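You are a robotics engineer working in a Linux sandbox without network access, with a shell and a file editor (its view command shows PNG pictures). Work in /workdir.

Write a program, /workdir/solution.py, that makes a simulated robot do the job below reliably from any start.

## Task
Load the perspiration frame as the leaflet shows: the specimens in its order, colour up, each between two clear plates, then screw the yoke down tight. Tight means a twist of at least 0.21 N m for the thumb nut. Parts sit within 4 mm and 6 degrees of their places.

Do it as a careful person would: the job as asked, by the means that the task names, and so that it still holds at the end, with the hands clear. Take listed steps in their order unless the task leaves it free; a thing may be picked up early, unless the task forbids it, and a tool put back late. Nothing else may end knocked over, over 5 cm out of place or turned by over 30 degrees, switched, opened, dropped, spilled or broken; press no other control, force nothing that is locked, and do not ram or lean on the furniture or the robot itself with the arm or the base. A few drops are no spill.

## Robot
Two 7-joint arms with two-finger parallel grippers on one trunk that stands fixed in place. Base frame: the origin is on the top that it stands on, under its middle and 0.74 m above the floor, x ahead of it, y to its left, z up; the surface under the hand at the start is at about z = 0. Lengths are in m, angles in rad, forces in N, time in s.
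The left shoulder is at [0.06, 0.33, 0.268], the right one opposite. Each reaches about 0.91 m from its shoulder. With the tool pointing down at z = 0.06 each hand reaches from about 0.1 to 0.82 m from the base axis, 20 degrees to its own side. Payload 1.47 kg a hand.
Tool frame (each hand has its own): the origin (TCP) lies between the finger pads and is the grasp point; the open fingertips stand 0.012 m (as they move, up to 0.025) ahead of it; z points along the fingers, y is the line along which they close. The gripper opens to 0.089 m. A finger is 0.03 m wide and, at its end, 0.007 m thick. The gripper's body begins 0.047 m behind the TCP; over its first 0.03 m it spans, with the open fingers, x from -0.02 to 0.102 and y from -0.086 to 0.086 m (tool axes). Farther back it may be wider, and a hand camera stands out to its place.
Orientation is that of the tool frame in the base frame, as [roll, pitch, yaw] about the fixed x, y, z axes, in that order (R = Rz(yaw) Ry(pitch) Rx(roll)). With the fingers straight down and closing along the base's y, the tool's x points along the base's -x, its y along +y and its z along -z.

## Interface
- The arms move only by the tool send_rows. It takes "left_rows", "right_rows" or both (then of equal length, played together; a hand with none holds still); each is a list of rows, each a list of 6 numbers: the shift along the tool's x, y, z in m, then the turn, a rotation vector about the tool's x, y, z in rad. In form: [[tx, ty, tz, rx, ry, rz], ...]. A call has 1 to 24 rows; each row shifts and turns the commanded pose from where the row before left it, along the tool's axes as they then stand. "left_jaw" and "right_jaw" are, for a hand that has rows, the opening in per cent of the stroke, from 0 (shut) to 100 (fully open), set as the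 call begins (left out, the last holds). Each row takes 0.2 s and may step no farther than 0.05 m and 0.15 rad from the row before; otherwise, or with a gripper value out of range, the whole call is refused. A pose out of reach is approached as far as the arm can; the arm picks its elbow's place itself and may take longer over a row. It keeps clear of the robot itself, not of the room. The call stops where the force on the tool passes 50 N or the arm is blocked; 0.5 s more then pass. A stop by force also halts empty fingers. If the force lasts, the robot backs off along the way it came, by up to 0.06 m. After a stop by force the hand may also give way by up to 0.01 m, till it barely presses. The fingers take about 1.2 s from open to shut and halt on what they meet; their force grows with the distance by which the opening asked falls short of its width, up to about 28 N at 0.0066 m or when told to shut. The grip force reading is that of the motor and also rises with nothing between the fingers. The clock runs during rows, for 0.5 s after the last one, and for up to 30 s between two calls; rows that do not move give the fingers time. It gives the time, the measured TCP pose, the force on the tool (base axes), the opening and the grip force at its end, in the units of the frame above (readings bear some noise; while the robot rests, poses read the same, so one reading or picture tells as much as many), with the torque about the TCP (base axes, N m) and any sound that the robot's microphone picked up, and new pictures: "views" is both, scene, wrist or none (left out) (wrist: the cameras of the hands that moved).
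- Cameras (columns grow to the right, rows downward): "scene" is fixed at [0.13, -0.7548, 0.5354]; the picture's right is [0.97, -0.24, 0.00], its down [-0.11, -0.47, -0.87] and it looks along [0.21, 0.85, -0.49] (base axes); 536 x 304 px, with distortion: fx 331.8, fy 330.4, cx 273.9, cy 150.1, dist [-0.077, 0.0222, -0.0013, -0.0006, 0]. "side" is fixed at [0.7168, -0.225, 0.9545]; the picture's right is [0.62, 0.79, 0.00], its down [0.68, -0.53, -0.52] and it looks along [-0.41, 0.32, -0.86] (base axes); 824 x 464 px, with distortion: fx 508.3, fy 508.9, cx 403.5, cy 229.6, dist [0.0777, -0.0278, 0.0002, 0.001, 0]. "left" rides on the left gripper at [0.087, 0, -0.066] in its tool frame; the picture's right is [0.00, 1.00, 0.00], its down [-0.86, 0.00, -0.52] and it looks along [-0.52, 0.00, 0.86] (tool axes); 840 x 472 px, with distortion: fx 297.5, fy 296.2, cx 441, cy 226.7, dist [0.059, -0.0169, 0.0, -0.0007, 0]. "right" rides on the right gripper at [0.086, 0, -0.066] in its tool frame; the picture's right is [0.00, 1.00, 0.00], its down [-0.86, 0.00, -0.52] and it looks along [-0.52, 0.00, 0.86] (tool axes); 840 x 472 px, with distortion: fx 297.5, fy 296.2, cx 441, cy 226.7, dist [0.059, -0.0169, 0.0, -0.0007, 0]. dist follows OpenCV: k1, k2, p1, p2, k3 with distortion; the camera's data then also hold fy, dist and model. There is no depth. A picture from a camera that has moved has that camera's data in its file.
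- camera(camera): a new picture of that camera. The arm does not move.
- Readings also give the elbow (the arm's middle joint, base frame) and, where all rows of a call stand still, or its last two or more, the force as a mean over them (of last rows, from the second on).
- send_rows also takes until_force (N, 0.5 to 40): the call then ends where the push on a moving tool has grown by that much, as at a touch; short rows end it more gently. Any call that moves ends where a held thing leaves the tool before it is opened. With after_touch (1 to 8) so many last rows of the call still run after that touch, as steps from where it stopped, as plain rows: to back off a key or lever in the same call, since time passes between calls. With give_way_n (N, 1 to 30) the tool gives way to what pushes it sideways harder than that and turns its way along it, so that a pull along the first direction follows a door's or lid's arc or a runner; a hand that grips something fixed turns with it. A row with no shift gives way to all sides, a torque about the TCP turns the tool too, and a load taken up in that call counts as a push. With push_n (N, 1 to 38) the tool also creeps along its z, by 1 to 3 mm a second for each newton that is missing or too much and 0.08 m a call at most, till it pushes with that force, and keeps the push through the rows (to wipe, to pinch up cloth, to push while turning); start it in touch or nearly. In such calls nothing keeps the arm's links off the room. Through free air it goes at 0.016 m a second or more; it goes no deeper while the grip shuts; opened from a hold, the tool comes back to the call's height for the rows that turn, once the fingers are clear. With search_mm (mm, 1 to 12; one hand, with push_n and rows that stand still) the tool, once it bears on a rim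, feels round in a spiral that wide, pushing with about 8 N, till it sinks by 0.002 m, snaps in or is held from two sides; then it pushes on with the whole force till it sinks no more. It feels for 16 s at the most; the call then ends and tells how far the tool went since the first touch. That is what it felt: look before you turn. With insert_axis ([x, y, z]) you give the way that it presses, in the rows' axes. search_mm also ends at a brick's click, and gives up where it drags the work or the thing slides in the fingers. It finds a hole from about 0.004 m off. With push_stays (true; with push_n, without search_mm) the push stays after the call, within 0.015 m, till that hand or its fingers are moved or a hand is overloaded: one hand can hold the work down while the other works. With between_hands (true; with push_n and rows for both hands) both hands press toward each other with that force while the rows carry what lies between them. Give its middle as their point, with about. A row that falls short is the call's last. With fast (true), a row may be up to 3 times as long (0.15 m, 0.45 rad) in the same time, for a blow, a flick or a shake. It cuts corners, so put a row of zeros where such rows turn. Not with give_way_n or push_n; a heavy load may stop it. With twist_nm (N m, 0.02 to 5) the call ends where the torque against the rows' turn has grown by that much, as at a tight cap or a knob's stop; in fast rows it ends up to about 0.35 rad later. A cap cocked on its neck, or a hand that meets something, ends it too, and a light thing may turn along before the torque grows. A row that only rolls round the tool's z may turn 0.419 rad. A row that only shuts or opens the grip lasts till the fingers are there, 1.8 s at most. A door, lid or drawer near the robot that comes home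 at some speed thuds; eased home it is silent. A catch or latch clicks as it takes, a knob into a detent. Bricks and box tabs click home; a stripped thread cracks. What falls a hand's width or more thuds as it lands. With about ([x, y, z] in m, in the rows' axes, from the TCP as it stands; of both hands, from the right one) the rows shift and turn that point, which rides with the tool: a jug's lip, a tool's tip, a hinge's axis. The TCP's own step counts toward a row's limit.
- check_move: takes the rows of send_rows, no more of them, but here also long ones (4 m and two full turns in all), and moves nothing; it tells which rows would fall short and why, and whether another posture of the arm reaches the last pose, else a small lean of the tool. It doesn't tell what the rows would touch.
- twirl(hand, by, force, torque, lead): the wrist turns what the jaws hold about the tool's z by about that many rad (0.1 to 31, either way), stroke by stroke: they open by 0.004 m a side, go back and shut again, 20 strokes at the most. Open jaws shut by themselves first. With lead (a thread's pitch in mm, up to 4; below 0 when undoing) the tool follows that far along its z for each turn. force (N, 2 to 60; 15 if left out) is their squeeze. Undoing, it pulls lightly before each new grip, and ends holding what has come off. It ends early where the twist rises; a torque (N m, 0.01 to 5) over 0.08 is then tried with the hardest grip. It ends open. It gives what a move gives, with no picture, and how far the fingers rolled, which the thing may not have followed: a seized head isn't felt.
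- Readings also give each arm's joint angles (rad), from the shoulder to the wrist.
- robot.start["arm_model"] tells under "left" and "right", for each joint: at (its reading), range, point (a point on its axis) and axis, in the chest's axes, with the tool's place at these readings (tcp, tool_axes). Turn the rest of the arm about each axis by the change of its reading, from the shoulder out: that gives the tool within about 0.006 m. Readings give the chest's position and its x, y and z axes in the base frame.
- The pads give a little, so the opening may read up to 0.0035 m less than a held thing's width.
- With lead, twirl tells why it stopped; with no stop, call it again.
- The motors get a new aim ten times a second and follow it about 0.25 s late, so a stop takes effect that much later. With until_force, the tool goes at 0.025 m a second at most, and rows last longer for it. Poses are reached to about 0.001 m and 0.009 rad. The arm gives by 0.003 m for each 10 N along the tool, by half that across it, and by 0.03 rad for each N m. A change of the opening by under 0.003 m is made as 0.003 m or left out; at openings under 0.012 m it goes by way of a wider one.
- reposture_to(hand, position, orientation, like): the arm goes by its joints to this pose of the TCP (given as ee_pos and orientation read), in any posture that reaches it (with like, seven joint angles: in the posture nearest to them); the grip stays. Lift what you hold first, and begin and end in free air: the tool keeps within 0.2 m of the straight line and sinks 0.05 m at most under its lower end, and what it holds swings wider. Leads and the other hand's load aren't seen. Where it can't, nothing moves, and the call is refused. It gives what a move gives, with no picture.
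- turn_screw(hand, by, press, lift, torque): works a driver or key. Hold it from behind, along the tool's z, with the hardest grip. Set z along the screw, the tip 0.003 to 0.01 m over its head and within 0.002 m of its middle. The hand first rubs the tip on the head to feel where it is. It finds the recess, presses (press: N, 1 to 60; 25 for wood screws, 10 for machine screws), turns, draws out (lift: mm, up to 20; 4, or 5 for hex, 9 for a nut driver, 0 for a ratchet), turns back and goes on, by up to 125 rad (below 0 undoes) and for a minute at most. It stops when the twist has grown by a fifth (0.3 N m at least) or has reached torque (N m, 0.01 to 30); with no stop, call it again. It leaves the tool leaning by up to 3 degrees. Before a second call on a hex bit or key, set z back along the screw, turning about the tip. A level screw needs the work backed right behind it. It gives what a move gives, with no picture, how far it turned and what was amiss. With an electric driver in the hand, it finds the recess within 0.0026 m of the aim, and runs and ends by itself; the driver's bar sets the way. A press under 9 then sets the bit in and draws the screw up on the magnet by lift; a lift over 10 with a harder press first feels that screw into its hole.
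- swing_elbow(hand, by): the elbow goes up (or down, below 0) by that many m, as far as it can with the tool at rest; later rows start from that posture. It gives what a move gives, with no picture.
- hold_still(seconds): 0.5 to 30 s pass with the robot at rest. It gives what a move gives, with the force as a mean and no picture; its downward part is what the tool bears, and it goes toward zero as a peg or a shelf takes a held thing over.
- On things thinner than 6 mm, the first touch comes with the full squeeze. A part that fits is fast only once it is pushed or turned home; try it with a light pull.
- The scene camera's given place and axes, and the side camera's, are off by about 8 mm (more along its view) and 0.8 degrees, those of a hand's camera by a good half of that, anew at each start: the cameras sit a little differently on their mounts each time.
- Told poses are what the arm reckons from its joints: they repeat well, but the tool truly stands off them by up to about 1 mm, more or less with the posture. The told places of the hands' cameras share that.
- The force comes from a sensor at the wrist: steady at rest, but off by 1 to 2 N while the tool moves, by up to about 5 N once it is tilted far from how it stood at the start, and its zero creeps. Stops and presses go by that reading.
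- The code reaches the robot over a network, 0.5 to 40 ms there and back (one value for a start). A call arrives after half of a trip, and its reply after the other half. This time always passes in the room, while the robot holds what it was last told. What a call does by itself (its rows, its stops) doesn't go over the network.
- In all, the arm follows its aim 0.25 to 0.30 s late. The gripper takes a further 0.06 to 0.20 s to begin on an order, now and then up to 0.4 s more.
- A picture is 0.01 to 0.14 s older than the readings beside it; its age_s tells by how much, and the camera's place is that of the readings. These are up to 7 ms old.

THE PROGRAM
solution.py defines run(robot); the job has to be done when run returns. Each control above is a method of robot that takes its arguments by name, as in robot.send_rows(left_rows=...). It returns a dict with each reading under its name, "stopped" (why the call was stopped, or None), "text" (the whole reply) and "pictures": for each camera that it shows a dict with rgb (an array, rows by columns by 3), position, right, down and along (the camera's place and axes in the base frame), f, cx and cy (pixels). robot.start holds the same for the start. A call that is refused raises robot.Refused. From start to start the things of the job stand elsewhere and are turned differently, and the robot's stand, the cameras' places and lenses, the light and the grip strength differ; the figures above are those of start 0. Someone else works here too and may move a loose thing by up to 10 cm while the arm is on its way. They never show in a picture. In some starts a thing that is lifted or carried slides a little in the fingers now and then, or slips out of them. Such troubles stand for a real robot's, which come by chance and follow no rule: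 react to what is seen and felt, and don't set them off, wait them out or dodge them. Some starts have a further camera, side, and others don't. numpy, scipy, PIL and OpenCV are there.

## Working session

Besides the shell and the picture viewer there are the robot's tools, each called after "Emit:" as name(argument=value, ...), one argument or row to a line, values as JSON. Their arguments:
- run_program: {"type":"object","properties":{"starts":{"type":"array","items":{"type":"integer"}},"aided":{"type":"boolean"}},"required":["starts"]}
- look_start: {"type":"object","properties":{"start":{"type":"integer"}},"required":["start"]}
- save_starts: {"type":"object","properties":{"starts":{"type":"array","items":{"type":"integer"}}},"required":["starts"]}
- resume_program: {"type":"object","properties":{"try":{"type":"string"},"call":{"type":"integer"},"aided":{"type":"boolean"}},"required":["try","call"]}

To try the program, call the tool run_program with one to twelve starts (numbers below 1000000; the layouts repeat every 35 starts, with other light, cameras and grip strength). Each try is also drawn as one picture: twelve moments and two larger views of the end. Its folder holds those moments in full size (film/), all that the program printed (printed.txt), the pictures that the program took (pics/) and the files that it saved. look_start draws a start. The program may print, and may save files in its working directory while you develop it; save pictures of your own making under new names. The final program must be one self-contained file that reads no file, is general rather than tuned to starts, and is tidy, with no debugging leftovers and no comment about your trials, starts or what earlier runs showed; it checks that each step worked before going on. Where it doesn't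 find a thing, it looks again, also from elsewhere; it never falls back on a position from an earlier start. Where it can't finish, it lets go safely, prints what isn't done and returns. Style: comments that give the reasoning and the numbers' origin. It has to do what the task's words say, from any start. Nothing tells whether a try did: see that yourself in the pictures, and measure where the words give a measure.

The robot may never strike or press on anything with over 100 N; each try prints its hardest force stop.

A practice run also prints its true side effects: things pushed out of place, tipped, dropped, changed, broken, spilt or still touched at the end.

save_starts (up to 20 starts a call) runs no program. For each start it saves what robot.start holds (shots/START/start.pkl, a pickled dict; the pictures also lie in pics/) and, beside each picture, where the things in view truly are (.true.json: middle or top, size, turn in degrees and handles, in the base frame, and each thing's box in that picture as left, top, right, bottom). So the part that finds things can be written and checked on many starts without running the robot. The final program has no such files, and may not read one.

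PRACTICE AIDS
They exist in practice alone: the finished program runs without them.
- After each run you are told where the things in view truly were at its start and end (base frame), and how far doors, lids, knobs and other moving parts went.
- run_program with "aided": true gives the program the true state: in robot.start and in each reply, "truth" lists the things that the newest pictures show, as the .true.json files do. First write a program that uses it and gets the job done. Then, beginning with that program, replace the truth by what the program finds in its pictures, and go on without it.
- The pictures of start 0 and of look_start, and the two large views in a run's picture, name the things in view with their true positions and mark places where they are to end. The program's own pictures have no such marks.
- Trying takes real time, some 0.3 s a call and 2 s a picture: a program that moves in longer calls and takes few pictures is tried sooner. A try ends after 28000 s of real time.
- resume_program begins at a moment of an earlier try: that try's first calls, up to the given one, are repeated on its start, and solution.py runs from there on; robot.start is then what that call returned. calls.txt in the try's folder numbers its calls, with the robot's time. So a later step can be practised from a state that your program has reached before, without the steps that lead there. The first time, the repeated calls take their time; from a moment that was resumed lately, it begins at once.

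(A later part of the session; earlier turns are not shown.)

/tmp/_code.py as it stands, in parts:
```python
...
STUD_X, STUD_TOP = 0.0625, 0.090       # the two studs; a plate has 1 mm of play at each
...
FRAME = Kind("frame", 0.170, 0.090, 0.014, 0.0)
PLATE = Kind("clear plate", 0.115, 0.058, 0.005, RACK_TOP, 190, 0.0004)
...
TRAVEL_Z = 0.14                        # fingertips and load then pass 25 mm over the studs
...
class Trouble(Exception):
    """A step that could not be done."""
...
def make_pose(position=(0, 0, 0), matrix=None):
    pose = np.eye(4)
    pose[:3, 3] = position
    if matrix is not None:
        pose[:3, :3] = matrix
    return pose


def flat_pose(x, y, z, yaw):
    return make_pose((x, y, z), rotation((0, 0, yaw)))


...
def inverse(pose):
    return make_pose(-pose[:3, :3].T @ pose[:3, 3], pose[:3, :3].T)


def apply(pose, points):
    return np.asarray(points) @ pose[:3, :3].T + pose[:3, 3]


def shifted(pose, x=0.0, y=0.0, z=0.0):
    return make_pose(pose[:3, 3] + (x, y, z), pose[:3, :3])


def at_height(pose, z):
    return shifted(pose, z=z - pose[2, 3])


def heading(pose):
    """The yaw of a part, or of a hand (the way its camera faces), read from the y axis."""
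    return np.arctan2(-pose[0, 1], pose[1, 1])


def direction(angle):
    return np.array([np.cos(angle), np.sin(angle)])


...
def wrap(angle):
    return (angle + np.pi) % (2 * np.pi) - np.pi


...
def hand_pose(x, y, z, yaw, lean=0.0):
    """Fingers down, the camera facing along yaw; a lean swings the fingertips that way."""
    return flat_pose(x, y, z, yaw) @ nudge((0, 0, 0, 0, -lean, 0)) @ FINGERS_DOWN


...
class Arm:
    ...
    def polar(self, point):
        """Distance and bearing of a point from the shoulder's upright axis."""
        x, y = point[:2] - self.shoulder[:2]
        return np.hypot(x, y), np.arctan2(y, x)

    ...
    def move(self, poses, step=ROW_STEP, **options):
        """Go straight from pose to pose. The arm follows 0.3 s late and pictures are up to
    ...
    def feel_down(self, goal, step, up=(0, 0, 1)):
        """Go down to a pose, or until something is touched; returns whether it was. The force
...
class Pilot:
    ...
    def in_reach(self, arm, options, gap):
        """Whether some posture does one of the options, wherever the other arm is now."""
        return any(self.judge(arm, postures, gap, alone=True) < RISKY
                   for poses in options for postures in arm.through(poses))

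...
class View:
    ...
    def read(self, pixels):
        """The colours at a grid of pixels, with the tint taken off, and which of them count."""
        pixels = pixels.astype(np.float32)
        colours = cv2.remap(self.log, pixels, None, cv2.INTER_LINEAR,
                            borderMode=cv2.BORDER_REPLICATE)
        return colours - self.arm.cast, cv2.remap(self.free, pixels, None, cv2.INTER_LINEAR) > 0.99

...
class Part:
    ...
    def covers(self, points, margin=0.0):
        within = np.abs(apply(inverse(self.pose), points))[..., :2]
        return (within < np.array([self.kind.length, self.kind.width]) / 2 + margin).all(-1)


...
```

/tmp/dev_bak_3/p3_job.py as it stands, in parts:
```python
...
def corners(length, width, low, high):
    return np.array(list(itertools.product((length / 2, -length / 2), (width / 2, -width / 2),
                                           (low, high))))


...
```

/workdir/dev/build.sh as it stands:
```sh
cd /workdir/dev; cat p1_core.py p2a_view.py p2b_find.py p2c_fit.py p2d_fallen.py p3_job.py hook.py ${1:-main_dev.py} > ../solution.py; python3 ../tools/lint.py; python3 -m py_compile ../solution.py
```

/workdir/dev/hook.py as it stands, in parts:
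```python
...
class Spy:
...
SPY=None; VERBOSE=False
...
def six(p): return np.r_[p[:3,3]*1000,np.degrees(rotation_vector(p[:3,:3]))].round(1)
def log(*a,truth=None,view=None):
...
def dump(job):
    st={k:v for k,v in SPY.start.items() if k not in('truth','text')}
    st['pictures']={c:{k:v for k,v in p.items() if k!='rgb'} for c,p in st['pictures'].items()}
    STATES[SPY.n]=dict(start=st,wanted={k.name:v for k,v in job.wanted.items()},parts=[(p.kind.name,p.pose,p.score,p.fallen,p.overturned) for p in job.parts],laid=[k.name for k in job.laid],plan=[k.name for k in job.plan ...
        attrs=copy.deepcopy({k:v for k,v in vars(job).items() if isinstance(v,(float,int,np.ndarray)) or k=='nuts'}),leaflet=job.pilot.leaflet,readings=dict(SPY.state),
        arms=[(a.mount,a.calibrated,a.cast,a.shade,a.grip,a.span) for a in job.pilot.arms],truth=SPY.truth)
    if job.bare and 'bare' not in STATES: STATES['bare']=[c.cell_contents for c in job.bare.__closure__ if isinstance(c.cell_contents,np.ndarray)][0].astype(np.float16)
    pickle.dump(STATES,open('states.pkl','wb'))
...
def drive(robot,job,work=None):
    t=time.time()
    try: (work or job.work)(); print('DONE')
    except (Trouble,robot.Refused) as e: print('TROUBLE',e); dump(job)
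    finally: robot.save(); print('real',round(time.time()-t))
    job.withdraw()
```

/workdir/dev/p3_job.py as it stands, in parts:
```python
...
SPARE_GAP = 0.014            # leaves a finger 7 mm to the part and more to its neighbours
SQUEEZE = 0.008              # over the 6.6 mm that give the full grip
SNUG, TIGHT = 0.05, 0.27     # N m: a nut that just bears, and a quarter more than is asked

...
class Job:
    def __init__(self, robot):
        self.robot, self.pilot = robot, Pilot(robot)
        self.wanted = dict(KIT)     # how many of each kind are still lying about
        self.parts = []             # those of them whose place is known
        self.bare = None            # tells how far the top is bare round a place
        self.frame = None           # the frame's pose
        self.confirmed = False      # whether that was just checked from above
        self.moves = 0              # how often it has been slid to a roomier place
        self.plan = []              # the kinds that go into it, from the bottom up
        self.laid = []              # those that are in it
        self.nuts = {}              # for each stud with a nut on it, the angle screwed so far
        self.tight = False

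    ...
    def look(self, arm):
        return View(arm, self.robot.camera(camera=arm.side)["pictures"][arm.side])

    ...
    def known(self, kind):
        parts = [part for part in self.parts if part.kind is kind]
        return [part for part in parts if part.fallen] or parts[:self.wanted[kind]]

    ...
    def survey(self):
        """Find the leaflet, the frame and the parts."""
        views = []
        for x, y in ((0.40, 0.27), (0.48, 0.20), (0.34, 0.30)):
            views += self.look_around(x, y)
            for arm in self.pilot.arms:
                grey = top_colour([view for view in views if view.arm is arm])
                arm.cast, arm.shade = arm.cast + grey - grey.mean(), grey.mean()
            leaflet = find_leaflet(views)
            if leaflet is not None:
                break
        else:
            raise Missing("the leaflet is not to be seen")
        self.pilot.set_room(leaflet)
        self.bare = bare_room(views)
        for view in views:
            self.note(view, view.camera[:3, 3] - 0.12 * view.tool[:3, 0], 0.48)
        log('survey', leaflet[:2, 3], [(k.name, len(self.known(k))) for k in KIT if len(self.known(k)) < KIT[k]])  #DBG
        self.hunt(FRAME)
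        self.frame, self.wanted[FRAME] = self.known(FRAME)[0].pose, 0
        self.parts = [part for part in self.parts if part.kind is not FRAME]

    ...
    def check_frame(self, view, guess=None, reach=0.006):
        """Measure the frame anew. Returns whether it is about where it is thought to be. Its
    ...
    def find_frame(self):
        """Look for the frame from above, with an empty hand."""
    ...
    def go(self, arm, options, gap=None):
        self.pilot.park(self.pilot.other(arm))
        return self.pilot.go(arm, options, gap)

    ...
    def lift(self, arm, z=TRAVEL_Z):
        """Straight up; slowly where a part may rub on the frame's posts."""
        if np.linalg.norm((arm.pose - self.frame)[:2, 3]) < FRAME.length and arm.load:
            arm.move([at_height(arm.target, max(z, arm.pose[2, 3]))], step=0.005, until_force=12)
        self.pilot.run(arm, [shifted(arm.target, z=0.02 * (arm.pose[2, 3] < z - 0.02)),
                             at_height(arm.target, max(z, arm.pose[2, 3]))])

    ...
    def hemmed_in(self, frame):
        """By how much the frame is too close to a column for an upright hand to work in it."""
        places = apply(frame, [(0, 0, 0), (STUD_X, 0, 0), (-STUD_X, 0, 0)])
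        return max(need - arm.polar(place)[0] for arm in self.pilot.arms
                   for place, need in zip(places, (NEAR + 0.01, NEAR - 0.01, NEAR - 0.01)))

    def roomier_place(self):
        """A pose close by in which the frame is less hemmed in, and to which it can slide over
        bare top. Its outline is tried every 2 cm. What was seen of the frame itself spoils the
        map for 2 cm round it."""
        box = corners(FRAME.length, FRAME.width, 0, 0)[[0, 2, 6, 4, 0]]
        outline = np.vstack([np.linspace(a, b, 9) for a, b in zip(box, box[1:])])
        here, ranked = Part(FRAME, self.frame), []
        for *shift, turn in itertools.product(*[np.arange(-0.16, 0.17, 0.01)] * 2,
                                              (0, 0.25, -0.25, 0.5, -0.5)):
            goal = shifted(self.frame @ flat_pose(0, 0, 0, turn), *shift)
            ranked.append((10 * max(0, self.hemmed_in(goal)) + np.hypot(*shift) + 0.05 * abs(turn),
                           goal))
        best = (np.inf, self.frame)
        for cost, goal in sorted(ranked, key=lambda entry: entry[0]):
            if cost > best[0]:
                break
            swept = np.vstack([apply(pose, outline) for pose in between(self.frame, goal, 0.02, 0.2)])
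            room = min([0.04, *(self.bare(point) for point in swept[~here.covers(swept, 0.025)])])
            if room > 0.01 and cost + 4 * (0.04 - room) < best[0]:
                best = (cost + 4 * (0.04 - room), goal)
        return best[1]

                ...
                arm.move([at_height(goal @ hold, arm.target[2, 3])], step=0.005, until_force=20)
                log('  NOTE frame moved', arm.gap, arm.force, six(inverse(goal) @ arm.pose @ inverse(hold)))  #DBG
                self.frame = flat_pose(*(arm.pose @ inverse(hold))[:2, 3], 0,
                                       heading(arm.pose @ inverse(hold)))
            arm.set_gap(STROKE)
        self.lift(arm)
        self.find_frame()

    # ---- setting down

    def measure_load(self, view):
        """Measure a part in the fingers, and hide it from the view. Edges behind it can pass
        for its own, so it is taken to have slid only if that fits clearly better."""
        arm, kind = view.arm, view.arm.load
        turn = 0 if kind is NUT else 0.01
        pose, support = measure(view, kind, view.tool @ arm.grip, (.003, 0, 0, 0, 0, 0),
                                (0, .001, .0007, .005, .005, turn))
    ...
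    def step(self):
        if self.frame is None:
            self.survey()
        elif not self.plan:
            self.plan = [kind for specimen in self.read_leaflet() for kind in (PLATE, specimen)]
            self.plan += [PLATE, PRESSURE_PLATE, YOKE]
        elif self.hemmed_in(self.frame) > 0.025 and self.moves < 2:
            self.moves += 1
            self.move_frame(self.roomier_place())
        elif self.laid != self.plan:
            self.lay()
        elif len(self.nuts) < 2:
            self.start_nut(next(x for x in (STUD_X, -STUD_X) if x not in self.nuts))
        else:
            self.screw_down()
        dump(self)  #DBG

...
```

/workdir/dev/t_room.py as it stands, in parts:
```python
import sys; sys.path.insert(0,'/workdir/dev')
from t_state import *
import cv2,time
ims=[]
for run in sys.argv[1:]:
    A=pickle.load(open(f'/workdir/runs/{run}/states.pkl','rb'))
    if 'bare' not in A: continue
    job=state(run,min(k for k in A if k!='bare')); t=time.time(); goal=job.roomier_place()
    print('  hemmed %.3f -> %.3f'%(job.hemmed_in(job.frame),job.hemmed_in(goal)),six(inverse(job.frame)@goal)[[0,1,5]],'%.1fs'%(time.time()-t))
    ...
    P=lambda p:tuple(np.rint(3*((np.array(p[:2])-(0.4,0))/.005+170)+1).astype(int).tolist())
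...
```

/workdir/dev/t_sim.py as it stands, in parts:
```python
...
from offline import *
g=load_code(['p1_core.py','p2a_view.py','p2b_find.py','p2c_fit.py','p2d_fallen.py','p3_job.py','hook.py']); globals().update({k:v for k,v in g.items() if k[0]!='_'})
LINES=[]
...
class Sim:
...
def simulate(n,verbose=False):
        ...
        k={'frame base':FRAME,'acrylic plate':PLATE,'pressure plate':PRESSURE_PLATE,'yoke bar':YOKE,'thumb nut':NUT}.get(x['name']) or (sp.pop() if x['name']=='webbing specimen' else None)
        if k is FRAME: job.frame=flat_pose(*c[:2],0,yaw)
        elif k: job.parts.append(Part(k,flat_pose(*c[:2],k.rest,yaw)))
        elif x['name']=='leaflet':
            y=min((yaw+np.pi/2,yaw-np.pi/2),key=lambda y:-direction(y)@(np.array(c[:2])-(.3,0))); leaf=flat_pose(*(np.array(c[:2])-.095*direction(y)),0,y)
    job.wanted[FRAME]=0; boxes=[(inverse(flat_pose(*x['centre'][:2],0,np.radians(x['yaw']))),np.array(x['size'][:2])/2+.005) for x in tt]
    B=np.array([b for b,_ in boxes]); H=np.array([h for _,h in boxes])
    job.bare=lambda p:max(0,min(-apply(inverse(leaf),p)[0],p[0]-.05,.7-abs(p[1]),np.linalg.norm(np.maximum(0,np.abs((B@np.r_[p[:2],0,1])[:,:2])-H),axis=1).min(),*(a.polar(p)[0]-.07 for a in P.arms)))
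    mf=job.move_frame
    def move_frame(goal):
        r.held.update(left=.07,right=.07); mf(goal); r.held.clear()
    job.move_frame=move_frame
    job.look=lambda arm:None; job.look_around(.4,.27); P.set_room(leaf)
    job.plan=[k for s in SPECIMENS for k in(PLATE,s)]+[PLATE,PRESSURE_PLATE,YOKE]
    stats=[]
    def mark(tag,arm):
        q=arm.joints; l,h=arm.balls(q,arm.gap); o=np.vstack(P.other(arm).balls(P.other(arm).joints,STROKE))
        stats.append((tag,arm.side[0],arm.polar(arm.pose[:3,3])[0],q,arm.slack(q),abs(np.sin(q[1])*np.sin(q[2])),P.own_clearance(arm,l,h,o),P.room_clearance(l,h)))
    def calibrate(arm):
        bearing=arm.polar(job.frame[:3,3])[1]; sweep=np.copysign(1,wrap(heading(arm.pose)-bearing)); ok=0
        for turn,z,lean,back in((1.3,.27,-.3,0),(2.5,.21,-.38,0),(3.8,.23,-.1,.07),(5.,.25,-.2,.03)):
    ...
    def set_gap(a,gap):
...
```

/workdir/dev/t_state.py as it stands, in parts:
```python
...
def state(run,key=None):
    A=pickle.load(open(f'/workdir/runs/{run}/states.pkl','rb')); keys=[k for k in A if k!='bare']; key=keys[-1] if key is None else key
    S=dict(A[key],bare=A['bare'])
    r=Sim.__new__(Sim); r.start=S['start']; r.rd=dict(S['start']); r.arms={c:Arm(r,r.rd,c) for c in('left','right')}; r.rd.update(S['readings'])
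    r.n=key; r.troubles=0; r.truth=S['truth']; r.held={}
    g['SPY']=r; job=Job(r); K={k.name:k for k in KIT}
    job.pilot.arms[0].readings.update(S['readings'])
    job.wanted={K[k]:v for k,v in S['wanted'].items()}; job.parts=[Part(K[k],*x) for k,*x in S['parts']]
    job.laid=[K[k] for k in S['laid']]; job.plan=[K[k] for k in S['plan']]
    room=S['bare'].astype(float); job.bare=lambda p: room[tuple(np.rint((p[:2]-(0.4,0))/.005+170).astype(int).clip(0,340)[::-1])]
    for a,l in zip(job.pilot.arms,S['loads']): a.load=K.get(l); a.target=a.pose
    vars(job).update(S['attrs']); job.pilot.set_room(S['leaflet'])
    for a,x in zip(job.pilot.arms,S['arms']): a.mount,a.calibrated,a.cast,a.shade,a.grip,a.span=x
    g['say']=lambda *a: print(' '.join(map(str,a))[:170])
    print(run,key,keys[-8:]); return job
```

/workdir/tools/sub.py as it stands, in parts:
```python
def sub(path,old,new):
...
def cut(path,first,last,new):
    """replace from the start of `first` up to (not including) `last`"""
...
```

Emit:
run_program(
  starts=[61,64,56,50,37,45,39,59],
  aided=true,
)

```text
start 61: the program ran to its end; ended at 1332 s after 691 calls; force stops 0; side effects: none; picture: runs/036_start61/film.png
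truly, at the start (base frame, m): frame base middle [0.222, 0.264, 0.045], turned 145.0 degrees; acrylic plate middle [0.095, 0.454, 0.015], turned -24.0 degrees; webbing specimen middle [0.184, -0.059, 0.013], turned -13.0 degrees; acrylic plate middle [0.132, 0.536, 0.015], turned -24.0 degrees; webbing specimen middle [0.217, 0.084, 0.013], turned -13.0 degrees; acrylic plate middle [0.169, 0.618, 0.015], turned -24.0 degrees; webbing specimen middle [0.167, -0.13, 0.013], turned -13.0 degrees; acrylic plate middle [0.423, 0.498, 0.015], turned -4.0 degrees; webbing specimen middle [0.201, 0.013, 0.013], turned -13.0 degrees; acrylic plate middle [0.429, 0.588, 0.015], turned -4.0 degrees; pressure plate middle [0.397, 0.407, 0.023], turned 5.0 degrees; yoke bar middle [0.382, -0.034, 0.004], turned -172.0 degrees; thumb nut middle [0.373, 0.168, 0.008], turned -136.0 degrees; thumb nut middle [0.413, -0.161, 0.008], turned 140.0 degrees; leaflet middle [0.606, 0.13, 0.133], turned -90.0 degrees; plate rest middle [0.423, 0.498, 0.006], turned -94.0 degrees
truly, at the end (base frame, m): frame base middle [0.326, 0.282, 0.045], turned 175.0 degrees; acrylic plate middle [0.327, 0.282, 0.046], turned -5.0 degrees; webbing specimen middle [0.329, 0.281, 0.02], turned -6.0 degrees; acrylic plate middle [0.326, 0.281, 0.039], turned 175.0 degrees; webbing specimen middle [0.326, 0.281, 0.028], turned -5.0 degrees; acrylic plate middle [0.326, 0.282, 0.031], turned 175.0 degrees; webbing specimen middle [0.326, 0.282, 0.035], turned -5.0 degrees; acrylic plate middle [0.327, 0.282, 0.024], turned -5.0 degrees; webbing specimen middle [0.326, 0.281, 0.042], turned -5.0 degrees; acrylic plate middle [0.327, 0.281, 0.016], turned 175.0 degrees; pressure plate middle [0.326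, 0.282, 0.059], turned -5.0 degrees; yoke bar middle [0.326, 0.281, 0.074], turned -5.0 degrees; thumb nut middle [0.264, 0.287, 0.086], turned -173.0 degrees; thumb nut middle [0.389, 0.276, 0.086], turned -7.0 degrees; plate rest middle [0.422, 0.497, 0.006], turned -94.0 degrees; plate rest middle [0.132, 0.536, 0.006], turned -114.0 degrees
DONE
real 1006

start 64: the program ran to its end; ended at 1423 s after 876 calls; force stops 0; side effects: none; picture: runs/036_start64/film.png
truly, at the start (base frame, m): frame base middle [0.186, 0.191, 0.045], turned 121.0 degrees; acrylic plate middle [0.287, 0.392, 0.015], turned 1.0 degrees; webbing specimen middle [0.246, -0.118, 0.013], turned -5.0 degrees; acrylic plate middle [0.285, 0.482, 0.015], turned 1.0 degrees; webbing specimen middle [0.257, 0.028, 0.013], turned -5.0 degrees; acrylic plate middle [0.283, 0.572, 0.015], turned 1.0 degrees; webbing specimen middle [0.24, -0.19, 0.013], turned -5.0 degrees; acrylic plate middle [0.433, 0.439, 0.015], turned 7.0 degrees; webbing specimen middle [0.252, -0.045, 0.013], turned -5.0 degrees; acrylic plate middle [0.423, 0.529, 0.015], turned 7.0 degrees; pressure plate middle [0.444, 0.35, 0.023], turned 7.0 degrees; yoke bar middle [0.111, -0.12, 0.004], turned -59.0 degrees; thumb nut middle [0.384, 0.106, 0.008], turned 106.0 degrees; thumb nut middle [0.466, 0.138, 0.008], turned -130.0 degrees; plate rest middle [0.433, 0.439, 0.006], turned -83.0 degrees; plate rest middle [0.285, 0.482, 0.006], turned -89.0 degrees
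truly, at the end (base frame, m): frame base middle [0.231, 0.211, 0.045], turned 144.0 degrees; acrylic plate middle [0.231, 0.211, 0.046], turned 144.0 degrees; webbing specimen middle [0.232, 0.211, 0.02], turned -36.0 degrees; acrylic plate middle [0.231, 0.211, 0.038], turned -36.0 degrees; webbing specimen middle [0.232, 0.211, 0.027], turned -36.0 degrees; acrylic plate middle [0.231, 0.211, 0.031], turned -36.0 degrees; webbing specimen middle [0.232, 0.211, 0.035], turned -36.0 degrees; acrylic plate middle [0.231, 0.212, 0.024], turned -36.0 degrees; webbing specimen middle [0.232, 0.21, 0.042], turned -36.0 degrees; acrylic plate middle [0.23, 0.211, 0.016], turned -36.0 degrees; pressure plate middle [0.231, 0.211, 0.059], turned -36.0 degrees; yoke bar middle [0.232, 0.211, 0.074], turned -36.0 degrees; thumb nut middle [0.389, 0.037, 0.008], turned 97.0 degrees; thumb nut middle [0.466, 0.138, 0.008], turned -130.0 degrees; plate rest middle [0.285, 0.482, 0.006], turned -89.0 degrees; plate rest middle [0.433, 0.439, 0.006], turned -83.0 degrees
the clear plate has slipped out of the fingers; looking again
the pressure plate has slipped out of the fingers; looking again
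the right hand finds no way there; looking again
the right hand finds no way there; looking again
the right hand finds no way there; looking again
the right hand finds no way there; looking again
the thumb nut has slipped out of the fingers; looking again
the right hand finds no way there; looking again
TROUBLE the right hand finds no way there
real 1015

start 56: the program ran to its end; ended at 1846 s after 1114 calls; force stops 0; side effects: none; picture: runs/036_start56/film.png
truly, at the start (base frame, m): frame base middle [0.239, 0.262, 0.045], turned -72.0 degrees; acrylic plate middle [0.197, 0.446, 0.015], turned -13.0 degrees; webbing specimen middle [0.38, -0.04, 0.013], turned -3.0 degrees; acrylic plate middle [0.217, 0.533, 0.015], turned -13.0 degrees; webbing specimen middle [0.388, 0.106, 0.013], turned -3.0 degrees; acrylic plate middle [0.237, 0.621, 0.015], turned -13.0 degrees; webbing specimen middle [0.375, -0.113, 0.013], turned -3.0 degrees; acrylic plate middle [0.443, 0.497, 0.015], turned -6.0 degrees; webbing specimen middle [0.384, 0.033, 0.013], turned -3.0 degrees; acrylic plate middle [0.452, 0.586, 0.015], turned -6.0 degrees; pressure plate middle [0.433, 0.407, 0.023], turned -6.0 degrees; yoke bar middle [0.367, 0.258, 0.004], turned 92.0 degrees; thumb nut middle [0.484, 0.195, 0.008], turned -31.0 degrees; thumb nut middle [0.541, -0.103, 0.008], turned 80.0 degrees; plate rest middle [0.443, 0.497, 0.006], turned -96.0 degrees; plate rest middle [0.382, -0.004, 0.006], turned -93.0 degrees
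truly, at the end (base frame, m): frame base middle [0.26, 0.261, 0.045], turned -59.0 degrees; acrylic plate middle [0.26, 0.261, 0.046], turned 121.0 degrees; webbing specimen middle [0.263, 0.262, 0.02], turned -59.0 degrees; acrylic plate middle [0.261, 0.261, 0.038], turned -59.0 degrees; webbing specimen middle [0.263, 0.261, 0.027], turned -59.0 degrees; acrylic plate middle [0.261, 0.262, 0.031], turned 121.0 degrees; webbing specimen middle [0.26, 0.261, 0.035], turned -59.0 degrees; acrylic plate middle [0.261, 0.26, 0.024], turned 121.0 degrees; webbing specimen middle [0.261, 0.26, 0.042], turned -59.0 degrees; acrylic plate middle [0.261, 0.262, 0.016], turned -59.0 degrees; pressure plate middle [0.26, 0.262, 0.059], turned -59.0 degrees; yoke bar middle [0.26, 0.261, 0.074], turned 121.0 degrees; thumb nut middle [0.484, 0.195, 0.008], turned -31.0 degrees; thumb nut middle [0.482, -0.077, 0.008], turned 76.0 degrees; plate rest middle [0.217, 0.533, 0.006], turned -103.0 degrees; plate rest middle [0.443, 0.497, 0.006], turned -96.0 degrees
the clear plate has slipped out of the fingers; looking again
the blue specimen has slipped out of the fingers; looking again
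the clear plate has slipped out of the fingers; looking again
the right hand finds no way there; looking again
the thumb nut has slipped out of the fingers; looking again
the right hand finds no way there; looking again
the right hand finds no way there; looking again
the right hand finds no way there; looking again
the right hand finds no way there; looking again
TROUBLE the right hand finds no way there
real 1249

start 50: the program ran to its end; ended at 1577 s after 844 calls; force stops 0; side effects: none; picture: runs/036_start50/film.png
truly, at the start (base frame, m): frame base middle [0.181, 0.148, 0.045], turned 159.0 degrees; acrylic plate middle [0.188, 0.343, 0.015], turned -4.0 degrees; webbing specimen middle [0.184, -0.153, 0.013], turned -20.0 degrees; acrylic plate middle [0.194, 0.433, 0.015], turned -4.0 degrees; webbing specimen middle [0.236, -0.016, 0.013], turned -20.0 degrees; acrylic plate middle [0.2, 0.522, 0.015], turned -4.0 degrees; webbing specimen middle [0.159, -0.221, 0.013], turned -20.0 degrees; acrylic plate middle [0.452, 0.453, 0.015], turned 12.0 degrees; webbing specimen middle [0.21, -0.085, 0.013], turned -20.0 degrees; acrylic plate middle [0.433, 0.541, 0.015], turned 12.0 degrees; pressure plate middle [0.471, 0.365, 0.023], turned 12.0 degrees; yoke bar middle [0.45, 0.065, 0.004], turned -74.0 degrees; thumb nut middle [0.365, -0.221, 0.008], turned 147.0 degrees; thumb nut middle [0.458, 0.239, 0.008], turned -40.0 degrees; leaflet middle [0.646, 0.058, 0.133], turned -92.0 degrees; plate rest middle [0.452, 0.453, 0.006], turned -78.0 degrees
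truly, at the end (base frame, m): frame base middle [0.234, 0.12, 0.045], turned 157.0 degrees; acrylic plate middle [0.234, 0.12, 0.046], turned 157.0 degrees; webbing specimen middle [0.233, 0.119, 0.02], turned -23.0 degrees; acrylic plate middle [0.234, 0.12, 0.039], turned -24.0 degrees; webbing specimen middle [0.235, 0.12, 0.028], turned -24.0 degrees; acrylic plate middle [0.234, 0.12, 0.031], turned 156.0 degrees; webbing specimen middle [0.235, 0.12, 0.035], turned -24.0 degrees; acrylic plate middle [0.234, 0.119, 0.024], turned -24.0 degrees; webbing specimen middle [0.235, 0.12, 0.042], turned -23.0 degrees; acrylic plate middle [0.234, 0.119, 0.016], turned -23.0 degrees; pressure plate middle [0.234, 0.12, 0.06], turned -23.0 degrees; yoke bar middle [0.234, 0.12, 0.074], turned -24.0 degrees; thumb nut middle [0.291, 0.095, 0.086], turned 19.0 degrees; thumb nut middle [0.177, 0.145, 0.086], turned -147.0 degrees; plate rest middle [0.452, 0.453, 0.006], turned -78.0 degrees
the clear plate has slipped out of the fingers; looking again
the thumb nut has slipped out of the fingers; looking again
DONE
real 1128

start 37: the program ran to its end; ended at 1460 s after 835 calls; force stops 0; side effects: none; picture: runs/036_start37/film.png
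truly, at the start (base frame, m): frame base middle [0.18, 0.108, 0.045], turned 54.0 degrees; acrylic plate middle [0.204, 0.298, 0.015], turned 2.0 degrees; webbing specimen middle [0.247, -0.205, 0.013], turned -12.0 degrees; acrylic plate middle [0.201, 0.388, 0.015], turned 2.0 degrees; webbing specimen middle [0.277, -0.062, 0.013], turned -12.0 degrees; acrylic plate middle [0.199, 0.478, 0.015], turned 2.0 degrees; webbing specimen middle [0.232, -0.277, 0.013], turned -12.0 degrees; acrylic plate middle [0.461, 0.376, 0.015], turned -3.0 degrees; webbing specimen middle [0.262, -0.134, 0.013], turned -12.0 degrees; acrylic plate middle [0.466, 0.466, 0.015], turned -3.0 degrees; pressure plate middle [0.456, 0.286, 0.023], turned -3.0 degrees; yoke bar middle [0.438, -0.199, 0.004], turned 151.0 degrees; thumb nut middle [0.361, 0.175, 0.008], turned 137.0 degrees; thumb nut middle [0.452, 0.083, 0.008], turned -11.0 degrees; leaflet middle [0.653, 0.062, 0.133], turned -87.0 degrees; plate rest middle [0.254, -0.17, 0.006], turned -102.0 degrees
truly, at the end (base frame, m): frame base middle [0.18, 0.108, 0.045], turned 54.0 degrees; acrylic plate middle [0.18, 0.109, 0.046], turned 55.0 degrees; webbing specimen middle [0.181, 0.107, 0.02], turned 54.0 degrees; acrylic plate middle [0.181, 0.107, 0.039], turned -126.0 degrees; webbing specimen middle [0.18, 0.108, 0.028], turned 54.0 degrees; acrylic plate middle [0.18, 0.107, 0.031], turned -125.0 degrees; webbing specimen middle [0.181, 0.107, 0.035], turned -126.0 degrees; acrylic plate middle [0.18, 0.107, 0.024], turned 54.0 degrees; webbing specimen middle [0.181, 0.107, 0.042], turned 54.0 degrees; acrylic plate middle [0.18, 0.108, 0.016], turned 54.0 degrees; pressure plate middle [0.179, 0.108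, 0.06], turned -126.0 degrees; yoke bar middle [0.18, 0.108, 0.074], turned -125.0 degrees; thumb nut middle [0.144, 0.057, 0.086], turned -114.0 degrees; thumb nut middle [0.217, 0.159, 0.087], turned 39.0 degrees
DONE
real 1070

start 45: the program ran to its end; ended at 1628 s after 772 calls; force stops 0; side effects: none; picture: runs/036_start45/film.png
truly, at the start (base frame, m): frame base middle [0.458, -0.153, 0.045], turned -7.0 degrees; acrylic plate middle [0.284, -0.118, 0.015], turned 79.0 degrees; webbing specimen middle [0.761, -0.065, 0.013], turned 90.0 degrees; acrylic plate middle [0.195, -0.101, 0.015], turned 79.0 degrees; webbing specimen middle [0.615, -0.065, 0.013], turned 90.0 degrees; acrylic plate middle [0.107, -0.085, 0.015], turned 79.0 degrees; webbing specimen middle [0.834, -0.065, 0.013], turned 90.0 degrees; acrylic plate middle [0.204, 0.119, 0.015], turned 92.0 degrees; webbing specimen middle [0.688, -0.065, 0.013], turned 90.0 degrees; acrylic plate middle [0.114, 0.117, 0.015], turned 92.0 degrees; pressure plate middle [0.312, 0.111, 0.023], turned 73.0 degrees; yoke bar middle [0.477, 0.079, 0.004], turned -166.0 degrees; thumb nut middle [0.676, 0.124, 0.008], turned 117.0 degrees; thumb nut middle [0.606, -0.203, 0.008], turned -19.0 degrees; plate rest middle [0.195, -0.101, 0.006], turned -11.0 degrees; leaflet middle [0.578, 0.299, 0.133], turned -1.0 degrees
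truly, at the end (base frame, m): frame base middle [0.458, -0.153, 0.045], turned -7.0 degrees; acrylic plate middle [0.458, -0.154, 0.039], turned -7.0 degrees; webbing specimen middle [0.459, -0.152, 0.02], turned 173.0 degrees; acrylic plate middle [0.459, -0.153, 0.016], turned -8.0 degrees; webbing specimen middle [0.459, -0.153, 0.028], turned 173.0 degrees; acrylic plate middle [0.458, -0.154, 0.031], turned 173.0 degrees; webbing specimen middle [0.458, -0.151, 0.035], turned 173.0 degrees; acrylic plate middle [0.458, -0.153, 0.024], turned -7.0 degrees; webbing specimen middle [0.458, -0.154, 0.042], turned -6.0 degrees; acrylic plate middle [0.457, -0.154, 0.046], turned -7.0 degrees; pressure plate middle [0.457, -0.154, 0.06], turned -7.0 degrees; yoke bar middle [0.459, -0.154, 0.075], turned 173.0 degrees; thumb nut middle [0.396, -0.146, 0.086], turned 52.0 degrees; thumb nut middle [0.52, -0.161, 0.086], turned 158.0 degrees; leaflet middle [0.578, 0.299, 0.133], turned -1.0 degrees
DONE
real 1204

start 39: the program ran to its end; ended at 2593 s after 1334 calls; force stops 0; side effects: none; picture: runs/036_start39/film.png
truly, at the start (base frame, m): frame base middle [0.525, -0.111, 0.045], turned 104.0 degrees; acrylic plate middle [0.372, -0.099, 0.015], turned 109.0 degrees; webbing specimen middle [0.818, -0.094, 0.013], turned 108.0 degrees; acrylic plate middle [0.287, -0.128, 0.015], turned 109.0 degrees; webbing specimen middle [0.679, -0.138, 0.013], turned 108.0 degrees; acrylic plate middle [0.202, -0.157, 0.015], turned 109.0 degrees; webbing specimen middle [0.887, -0.071, 0.013], turned 108.0 degrees; acrylic plate middle [0.263, 0.129, 0.015], turned 90.0 degrees; webbing specimen middle [0.748, -0.116, 0.013], turned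 108.0 degrees; acrylic plate middle [0.173, 0.13, 0.015], turned 90.0 degrees; pressure plate middle [0.353, 0.129, 0.023], turned 90.0 degrees; yoke bar middle [0.542, 0.041, 0.004], turned -163.0 degrees; thumb nut middle [0.723, 0.037, 0.008], turned -1.0 degrees; thumb nut middle [0.637, 0.123, 0.008], turned 28.0 degrees; plate rest middle [0.287, -0.128, 0.006], turned 19.0 degrees; plate rest middle [0.263, 0.129, 0.006], turned 0.0 degrees
truly, at the end (base frame, m): 
the right hand finds no way there; looking again
the clear plate has slipped out of the fingers; looking again
a clear plate can't be picked up; looking again
the green specimen has slipped out of the fingers; looking again
the green specimen has slipped out of the fingers; looking again
the green specimen has slipped out of the fingers; looking again
the thumb nut has slipped out of the fingers; looking again
the nut doesn't go onto its stud; looking again
the nut doesn't go onto its stud; looking again
the left hand falls short; looking again
TROUBLE the nut doesn't go onto its stud
real 1960

start 59: the program ran to its end; ended at 1404 s after 1037 calls; force stops 0; side effects: none; picture: runs/036_start59/film.png
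truly, at the start (base frame, m): frame base middle [0.207, -0.19, 0.045], turned 176.0 degrees; acrylic plate middle [0.154, -0.024, 0.015], turned -9.0 degrees; webbing specimen middle [0.258, -0.482, 0.013], turned -21.0 degrees; acrylic plate middle [0.168, 0.064, 0.015], turned -9.0 degrees; webbing specimen middle [0.309, -0.346, 0.013], turned -21.0 degrees; acrylic plate middle [0.182, 0.153, 0.015], turned -9.0 degrees; webbing specimen middle [0.232, -0.551, 0.013], turned -21.0 degrees; acrylic plate middle [0.459, 0.083, 0.015], turned 3.0 degrees; webbing specimen middle [0.283, -0.414, 0.013], turned -21.0 degrees; acrylic plate middle [0.454, 0.173, 0.015], turned 3.0 degrees; pressure plate middle [0.455, -0.023, 0.023], turned 61.0 degrees; yoke bar middle [0.408, -0.237, 0.004], turned -94.0 degrees; thumb nut middle [0.442, -0.376, 0.008], turned -89.0 degrees; thumb nut middle [0.41, -0.531, 0.008], turned -4.0 degrees; plate rest middle [0.459, 0.083, 0.006], turned -87.0 degrees; leaflet middle [0.644, -0.191, 0.133], turned -91.0 degrees
truly, at the end (base frame, m): frame base middle [0.221, -0.182, 0.045], turned -177.0 degrees; acrylic plate middle [0.221, -0.181, 0.031], turned 3.0 degrees; webbing specimen middle [0.222, -0.179, 0.02], turned -177.0 degrees; acrylic plate middle [0.221, -0.182, 0.038], turned 4.0 degrees; webbing specimen middle [0.222, -0.18, 0.027], turned 3.0 degrees; acrylic plate middle [0.22, -0.182, 0.046], turned 3.0 degrees; webbing specimen middle [0.222, -0.183, 0.035], turned 3.0 degrees; acrylic plate middle [0.221, -0.181, 0.016], turned 3.0 degrees; webbing specimen middle [0.222, -0.18, 0.042], turned 3.0 degrees; acrylic plate middle [0.221, -0.181, 0.024], turned 3.0 degrees; pressure plate middle [0.22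, -0.181, 0.059], turned 4.0 degrees; yoke bar middle [0.221, -0.182, 0.074], turned -177.0 degrees; thumb nut middle [0.442, -0.376, 0.008], turned -89.0 degrees; thumb nut middle [0.266, 0.037, 0.008], turned -60.0 degrees; plate rest middle [0.27, -0.449, 0.006], turned -111.0 degrees
the frame isn't where it was; looking again
the red specimen has slipped out of the fingers; looking again
the left hand finds no way there; looking again
the left hand finds no way there; looking again
the left hand finds no way there; looking again
the left hand finds no way there; looking again
TROUBLE the left hand finds no way there
real 1116
```

```bash
cd /workdir; for s in 61 64 56 50 59; do echo == $s; grep -A3 "frame gap" runs/036_start$s/log.txt | grep -v "check:" | sed 's/np.float64//g' | cut -c1-170; done; n=$(grep "frame gap" runs/036_start56/log.txt | head -1 | sed 's/^\[\([0-9]*\).*/\1/'); awk -v a=$n '$1>=a-3 && $1<=a+3' runs/036_start56/trace.txt | cut -c1-220
```

```text
== 61
[46]   NOTE frame gap 0.07 [0.4 0.1 0.3] [-71.4 -68.4   0.2   0.    0.  -27.3]
  [47] send_rows stopped: stopped in row 7 (left hand): the held thing left the tool
[47]   NOTE frame moved 0.0633 [-2.3 -1.6  1.6] [22.1 61.2 -0.6  0.7 -0.6 16.5]
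[52]   frame 0.16 [16.5  6.9 -0.5 10.1] | true [-1.5  5.6] foot 0.5 yaw 9.8 tilt 0
--
[58]   NOTE frame gap 0.07 [-0.6 -0.2  0.9] [-93.2 -55.7  -1.7   0.    0.   28.5]
  [59] send_rows stopped: stopped in row 24 (left hand): the held thing left the tool
[59]   NOTE frame moved 0.0619 [-0.5  1.4  0.6] [ 1.  -1.9  0.6 -0.3 -0.3  0. ]
[64]   frame 0.76 [16.  -0.9  4.8 -7.5] | true [3.9 0.1] foot -4.8 yaw -0.1 tilt 0
== 64
[44]   NOTE frame gap 0.0699 [-2.2 -3.8  0.1] [-45.5 -83.3  -0.9   0.    0.  -30. ]
  [45] send_rows stopped: stopped in row 8 (left hand): the held thing left the tool
[45]   NOTE frame moved 0.0615 [-0.2  0.1  0.1] [ 0.1 58.7  0.4  0.5 -0.  17.5]
[50]   frame 0.14 [11.6  8.9 -0.1  8.4] | true [-4.2  4.2] foot 0.1 yaw 14.8 tilt 0
--
[56]   NOTE frame gap 0.0699 [-1.6 -2.3  1.2] [-44.6 -93.7  -1.3   0.    0.  -28.5]
  [57] send_rows stopped: stopped in row 8 (left hand): the held thing left the tool
[57]   NOTE frame moved 0.0615 [-2.1 -1.5  1. ] [-2.1 61.6  1.4  0.6 -0.1 15.8]
[62]   frame 0.1 [12.3 12.  -0.3  7.4] | true [-4.3  3.5] foot 0.3 yaw 17.4 tilt 0
== 56
[44]   NOTE frame gap 0.0701 [-1.8 -0.4  0.3] [-36.5 -47.7  -0.7   0.    0.  -13.7]
  [45] send_rows stopped: stopped in row 8 (left hand): the held thing left the tool
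[45]   NOTE frame moved 0.0624 [-1.9 -0.8  0.6] [ 8.7 20.9 -0.9  0.7 -0.1  4.4]
[50]   frame 0.11 [ 6.5 10.8  0.3 -2.2] | true [5.  1.9] foot -0.3 yaw 23.4 tilt 0
--
[56]   NOTE frame gap 0.0701 [-1.4 -0.8  0.2] [-33.6 -16.4  -0.7   0.    0.  -28.5]
[57]   NOTE frame moved 0.0691 [ 2.3 -1.5  0. ] [19.  22.2  0.8 -0.1 -0.5 20.4]
[62]   frame 0.98 [4.7 5.8 0.2 9.3] | true [0.6 0.4] foot -0.2 yaw -0.8 tilt 0
[62] LAY clear plate
== 50
[44]   NOTE frame gap 0.0701 [2.7 3.2 2.6] [-72.    8.9  -0.8   0.    0.   -1.5]
[45]   NOTE frame moved 0.0701 [-2.2  1.6 -5.3] [ 2.  -1.4 -4.4 -0.2 -0.2  0.3]
[50]   frame 0.97 [11.7 -0.3 -0.5 -0.9] | true [-0.7  0.1] foot 0.5 yaw 0.1 tilt 0
[50] LAY clear plate
== 59
[43]   NOTE frame gap 0.0701 [0.2 5.4 2.1] [-48.7 -31.    0.5   0.    0.  -14.8]
  [44] send_rows stopped: stopped in row 9 (left hand): the held thing left the tool
[44]   NOTE frame moved 0.062 [-0.1 -0.6  0. ] [12.5 17.7  1.7  0.4 -0.1  2.8]
[49]   frame 0.2 [13.5  7.9 -0.4 10.5] | true [2.3 2.3] foot 0.4 yaw 7.8 tilt 0
42 send l 4 {} t74.7 [250.7 224.4  90.6] [ 0.2 -0.2  0.4] gap 88.8 [-0.01 -0.85  0.67  3.05  0.63  0.93  1.96] 
43 send l 10 {'until_force': 3.5} t77.3 [252.1 225.1  55. ] [-0.4  0.   0.1] gap 88.8 [ 0.09 -0.62  0.59  3.09  0.56  0.67  2.01] 
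44 send l 1 {'left_jaw': 69.74128233970754} t78.6 [251.6 225.1  55.1] [-1.8 -0.4  0.3] gap 70.1 [ 0.09 -0.62  0.59  3.09  0.56  0.67  2.01] 
45 send l 13 {'until_force': 20} t81.3 [281.  210.9  54. ] [-1.9 -0.8  0.6] gap 62.4 [ 0.01 -0.44  0.61  2.98  0.46  0.59  1.9 ] stopped in row 8 (left hand): the held t
46 send l 1 {'left_jaw': 100.0} t82.6 [280.9 210.9  53.9] [0.2 0.2 0. ] gap 88.3 [ 0.01 -0.44  0.61  2.98  0.46  0.58  1.9 ] 
47 send l 5 {} t84.2 [280.2 211.2 140. ] [-0.2  0.1 -0.1] gap 88.3 [ 0.03 -0.76  0.49  2.88  0.39  1.01  1.9 ] 
```

```bash
cd /workdir; PYTHONPATH=tools python3 - <<'E'
from sub import *
j='p3_job.py'
cut(j,'    def roomier_place(','    # ---- setting down','''    def towed(self, x, way):
        """The frame's poses, at every centimetre, as it trails behind the stud at x."""
        stud, yaw = apply(self.frame, (x, 0, 0))[:2], heading(self.frame)
        while True:
            stud = stud + 0.01 * direction(way)
            yaw += np.sign(x) * np.sin(way - yaw) * 0.01 / TRAIL
            yield flat_pose(*(stud - x * direction(yaw)), 0, yaw)

    def tows(self):
        """Straight pulls (stud, direction, length) that slide the frame over bare top to where
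        it is less hemmed in, the best first. What was seen of the frame itself spoils the map
        of the top round where it was found."""
        box = corners(FRAME.length, FRAME.width, 0, 0)[[0, 2, 6, 4, 0]]
        outline = np.vstack([np.linspace(a, b, 9) for a, b in zip(box, box[1:])])
        ranked = []
        for x, way in itertools.product((STUD_X, -STUD_X), np.arange(0, 2 * np.pi, 0.13)):
            room, best = 0.04, (10 * self.hemmed_in(self.frame), 0)
            for length, pose in zip(np.arange(0.01, 0.2, 0.01), self.towed(x, way)):
                points = apply(pose, outline)
                room = min([room, *map(self.bare, points[~self.first_seen.covers(points, 0.025)])])
                if room < 0.01:
                    break
                best = min(best, (10 * max(0, self.hemmed_in(pose)) + length + 4 * (0.04 - room),
                                  length))
            if best[1]:
                ranked.append((best[0], x, way, best[1]))
        return [tow for _, *tow in sorted(ranked)]

    def make_room(self):
        """Slide the frame away from a column. It is wider than the gripper opens, so it is towed
        by a stud. That is slippery, so the pads face the way of the pull; and they hold it so
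        high that the gripper's body stays 12 mm over its top."""
        gap = 0.008 + 2 * SPARE_GAP
        for (x, way, length), arm in itertools.product(self.tows(), self.pilot.arms):
            pull = np.r_[length * direction(way), 0]
            tools = [hand_pose(*apply(self.frame, (x, 0, 0))[:2], 0.055, way + turn)
                     for turn in (np.pi / 2, -np.pi / 2)]
            ways = [[at_height(tool, TRAVEL_Z), tool, shifted(tool, *pull),
                     at_height(shifted(tool, *pull), TRAVEL_Z)] for tool in tools]
            if arm.polar(tools[0][:3, 3])[0] > 0.2 and self.pilot.in_reach(arm, ways, gap):
                break
        else:
            return
        if not arm.calibrated:
            self.calibrate(arm)
        tool = tools[self.go(arm, ways, gap)]
        if not self.check_frame(self.look(arm), reach=0.015):
            raise Trouble("the frame isn't where it was")
        tool = make_pose(apply(at_height(self.frame, tool[2, 3]), (x, 0, 0)), tool[:3, :3])
        self.pilot.run(arm, [at_height(tool, STUD_TOP + 0.035)])
        if not arm.feel_down(tool, 0.005):
            arm.set_gap(0)
            log('  NOTE frame gap', arm.gap, arm.force, x, np.degrees(wrap(way - heading(self.frame))), length)  #DBG
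            arm.move([shifted(arm.target, *pull)], step=0.005, until_force=20)
            log('  NOTE frame moved', arm.gap, arm.force, six(inverse(tool) @ arm.pose))  #DBG
            poses = self.towed(x, way)
            for _ in range(round(np.linalg.norm((arm.pose - tool)[:2, 3]) / 0.01)):
                self.frame = next(poses)
            arm.set_gap(gap)
        self.lift(arm)
        self.find_frame()
        log('  NOTE hemmed', self.hemmed_in(self.frame))  #DBG

''')
sub(j,'''        elif self.hemmed_in(self.frame) > 0.025 and self.moves < 2:
            self.moves += 1
            self.move_frame(self.roomier_place())''','''        elif self.hemmed_in(self.frame) > 0.02 and self.moves < 4 and not self.nuts:
            self.moves += 1
            self.make_room()''')
sub(j,'''        self.frame, self.wanted[FRAME] = self.known(FRAME)[0].pose, 0
''','''        self.first_seen = self.known(FRAME)[0]
        self.frame, self.wanted[FRAME] = self.first_seen.pose, 0
''')
sub(j,'''        self.frame = None           # the frame's pose
''','''        self.first_seen = None      # the frame as it stood when that was mapped
        self.frame = None           # the frame's pose
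''')
sub(j,'''SNUG, TIGHT =''','''TRAIL = 0.15                 # the frame follows a stud like a trailer of this length
SNUG, TIGHT =''')
s=open('dev/hook.py').read()
s=s.replace("vars(job).update(S['attrs']);","vars(job).update(S['attrs']); job.first_seen=Part(FRAME,S.get('first',job.frame));").replace("truth=SPY.truth)\n","truth=SPY.truth,first=job.first_seen and job.first_seen.pose)\n")
open('dev/hook.py','w').write(s)
s=open('dev/t_state.py').read()
s=s.replace("vars(job).update(S['attrs']);","vars(job).update(S['attrs']); job.first_seen=Part(FRAME,S.get('first',job.frame));")
open('dev/t_state.py','w').write(s)
s=open('dev/t_sim.py').read()
a=s.index("    mf=job.move_frame"); b=s.index("    job.look=lambda")
s=s[:a]+"    job.first_seen=Part(FRAME,job.frame)\n"+s[b:]
open('dev/t_sim.py','w').write(s)
s=open('dev/t_room.py').read()
s=s.replace("goal=job.roomier_place()","tows=[w for w in job.tows() if min(a.polar(apply(job.frame,(w[0],0,0)))[0] for a in job.pilot.arms)>.2]; x,way,l=tows[0]; goal=list(itertools.islice(job.towed(x,way),round(l/.01)))[-1]")
open('dev/t_room.py','w').write(s)
E
cat > dev/m_tow.py <<'E'

def run(robot):
    robot=Spy(robot); job=Job(robot)
    def work():
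        job.step(); job.plan=[PLATE]
        while job.hemmed_in(job.frame)>.02 and job.moves<4: job.step()
    drive(robot,job,work)
E
sh dev/build.sh m_tow.py; python3 dev/t_room.py 036_start{61,64,56,59,50} 034_start{38,63,67} | grep -i "hemmed\|err"
```

```text
  hemmed 0.119 -> -0.007 [-107.6  -81.1   30.3] 0.1s
  hemmed 0.096 -> -0.004 [ -49.3 -128.2   53.5] 0.1s
  hemmed 0.075 -> -0.004 [-137.    23.    -8.1] 0.2s
  hemmed 0.066 -> -0.004 [-68.9 -61.9  27.8] 0.2s
  hemmed 0.054 -> -0.001 [-70.    1.9  -0.9] 0.2s
  hemmed 0.038 -> -0.003 [15.1 70.7 38.9] 0.2s
  hemmed 0.044 -> -0.004 [ 63.9 -54.7 -25.4] 0.2s
  hemmed 0.038 -> -0.000 [-77.2 -15.    6.9] 0.3s
```

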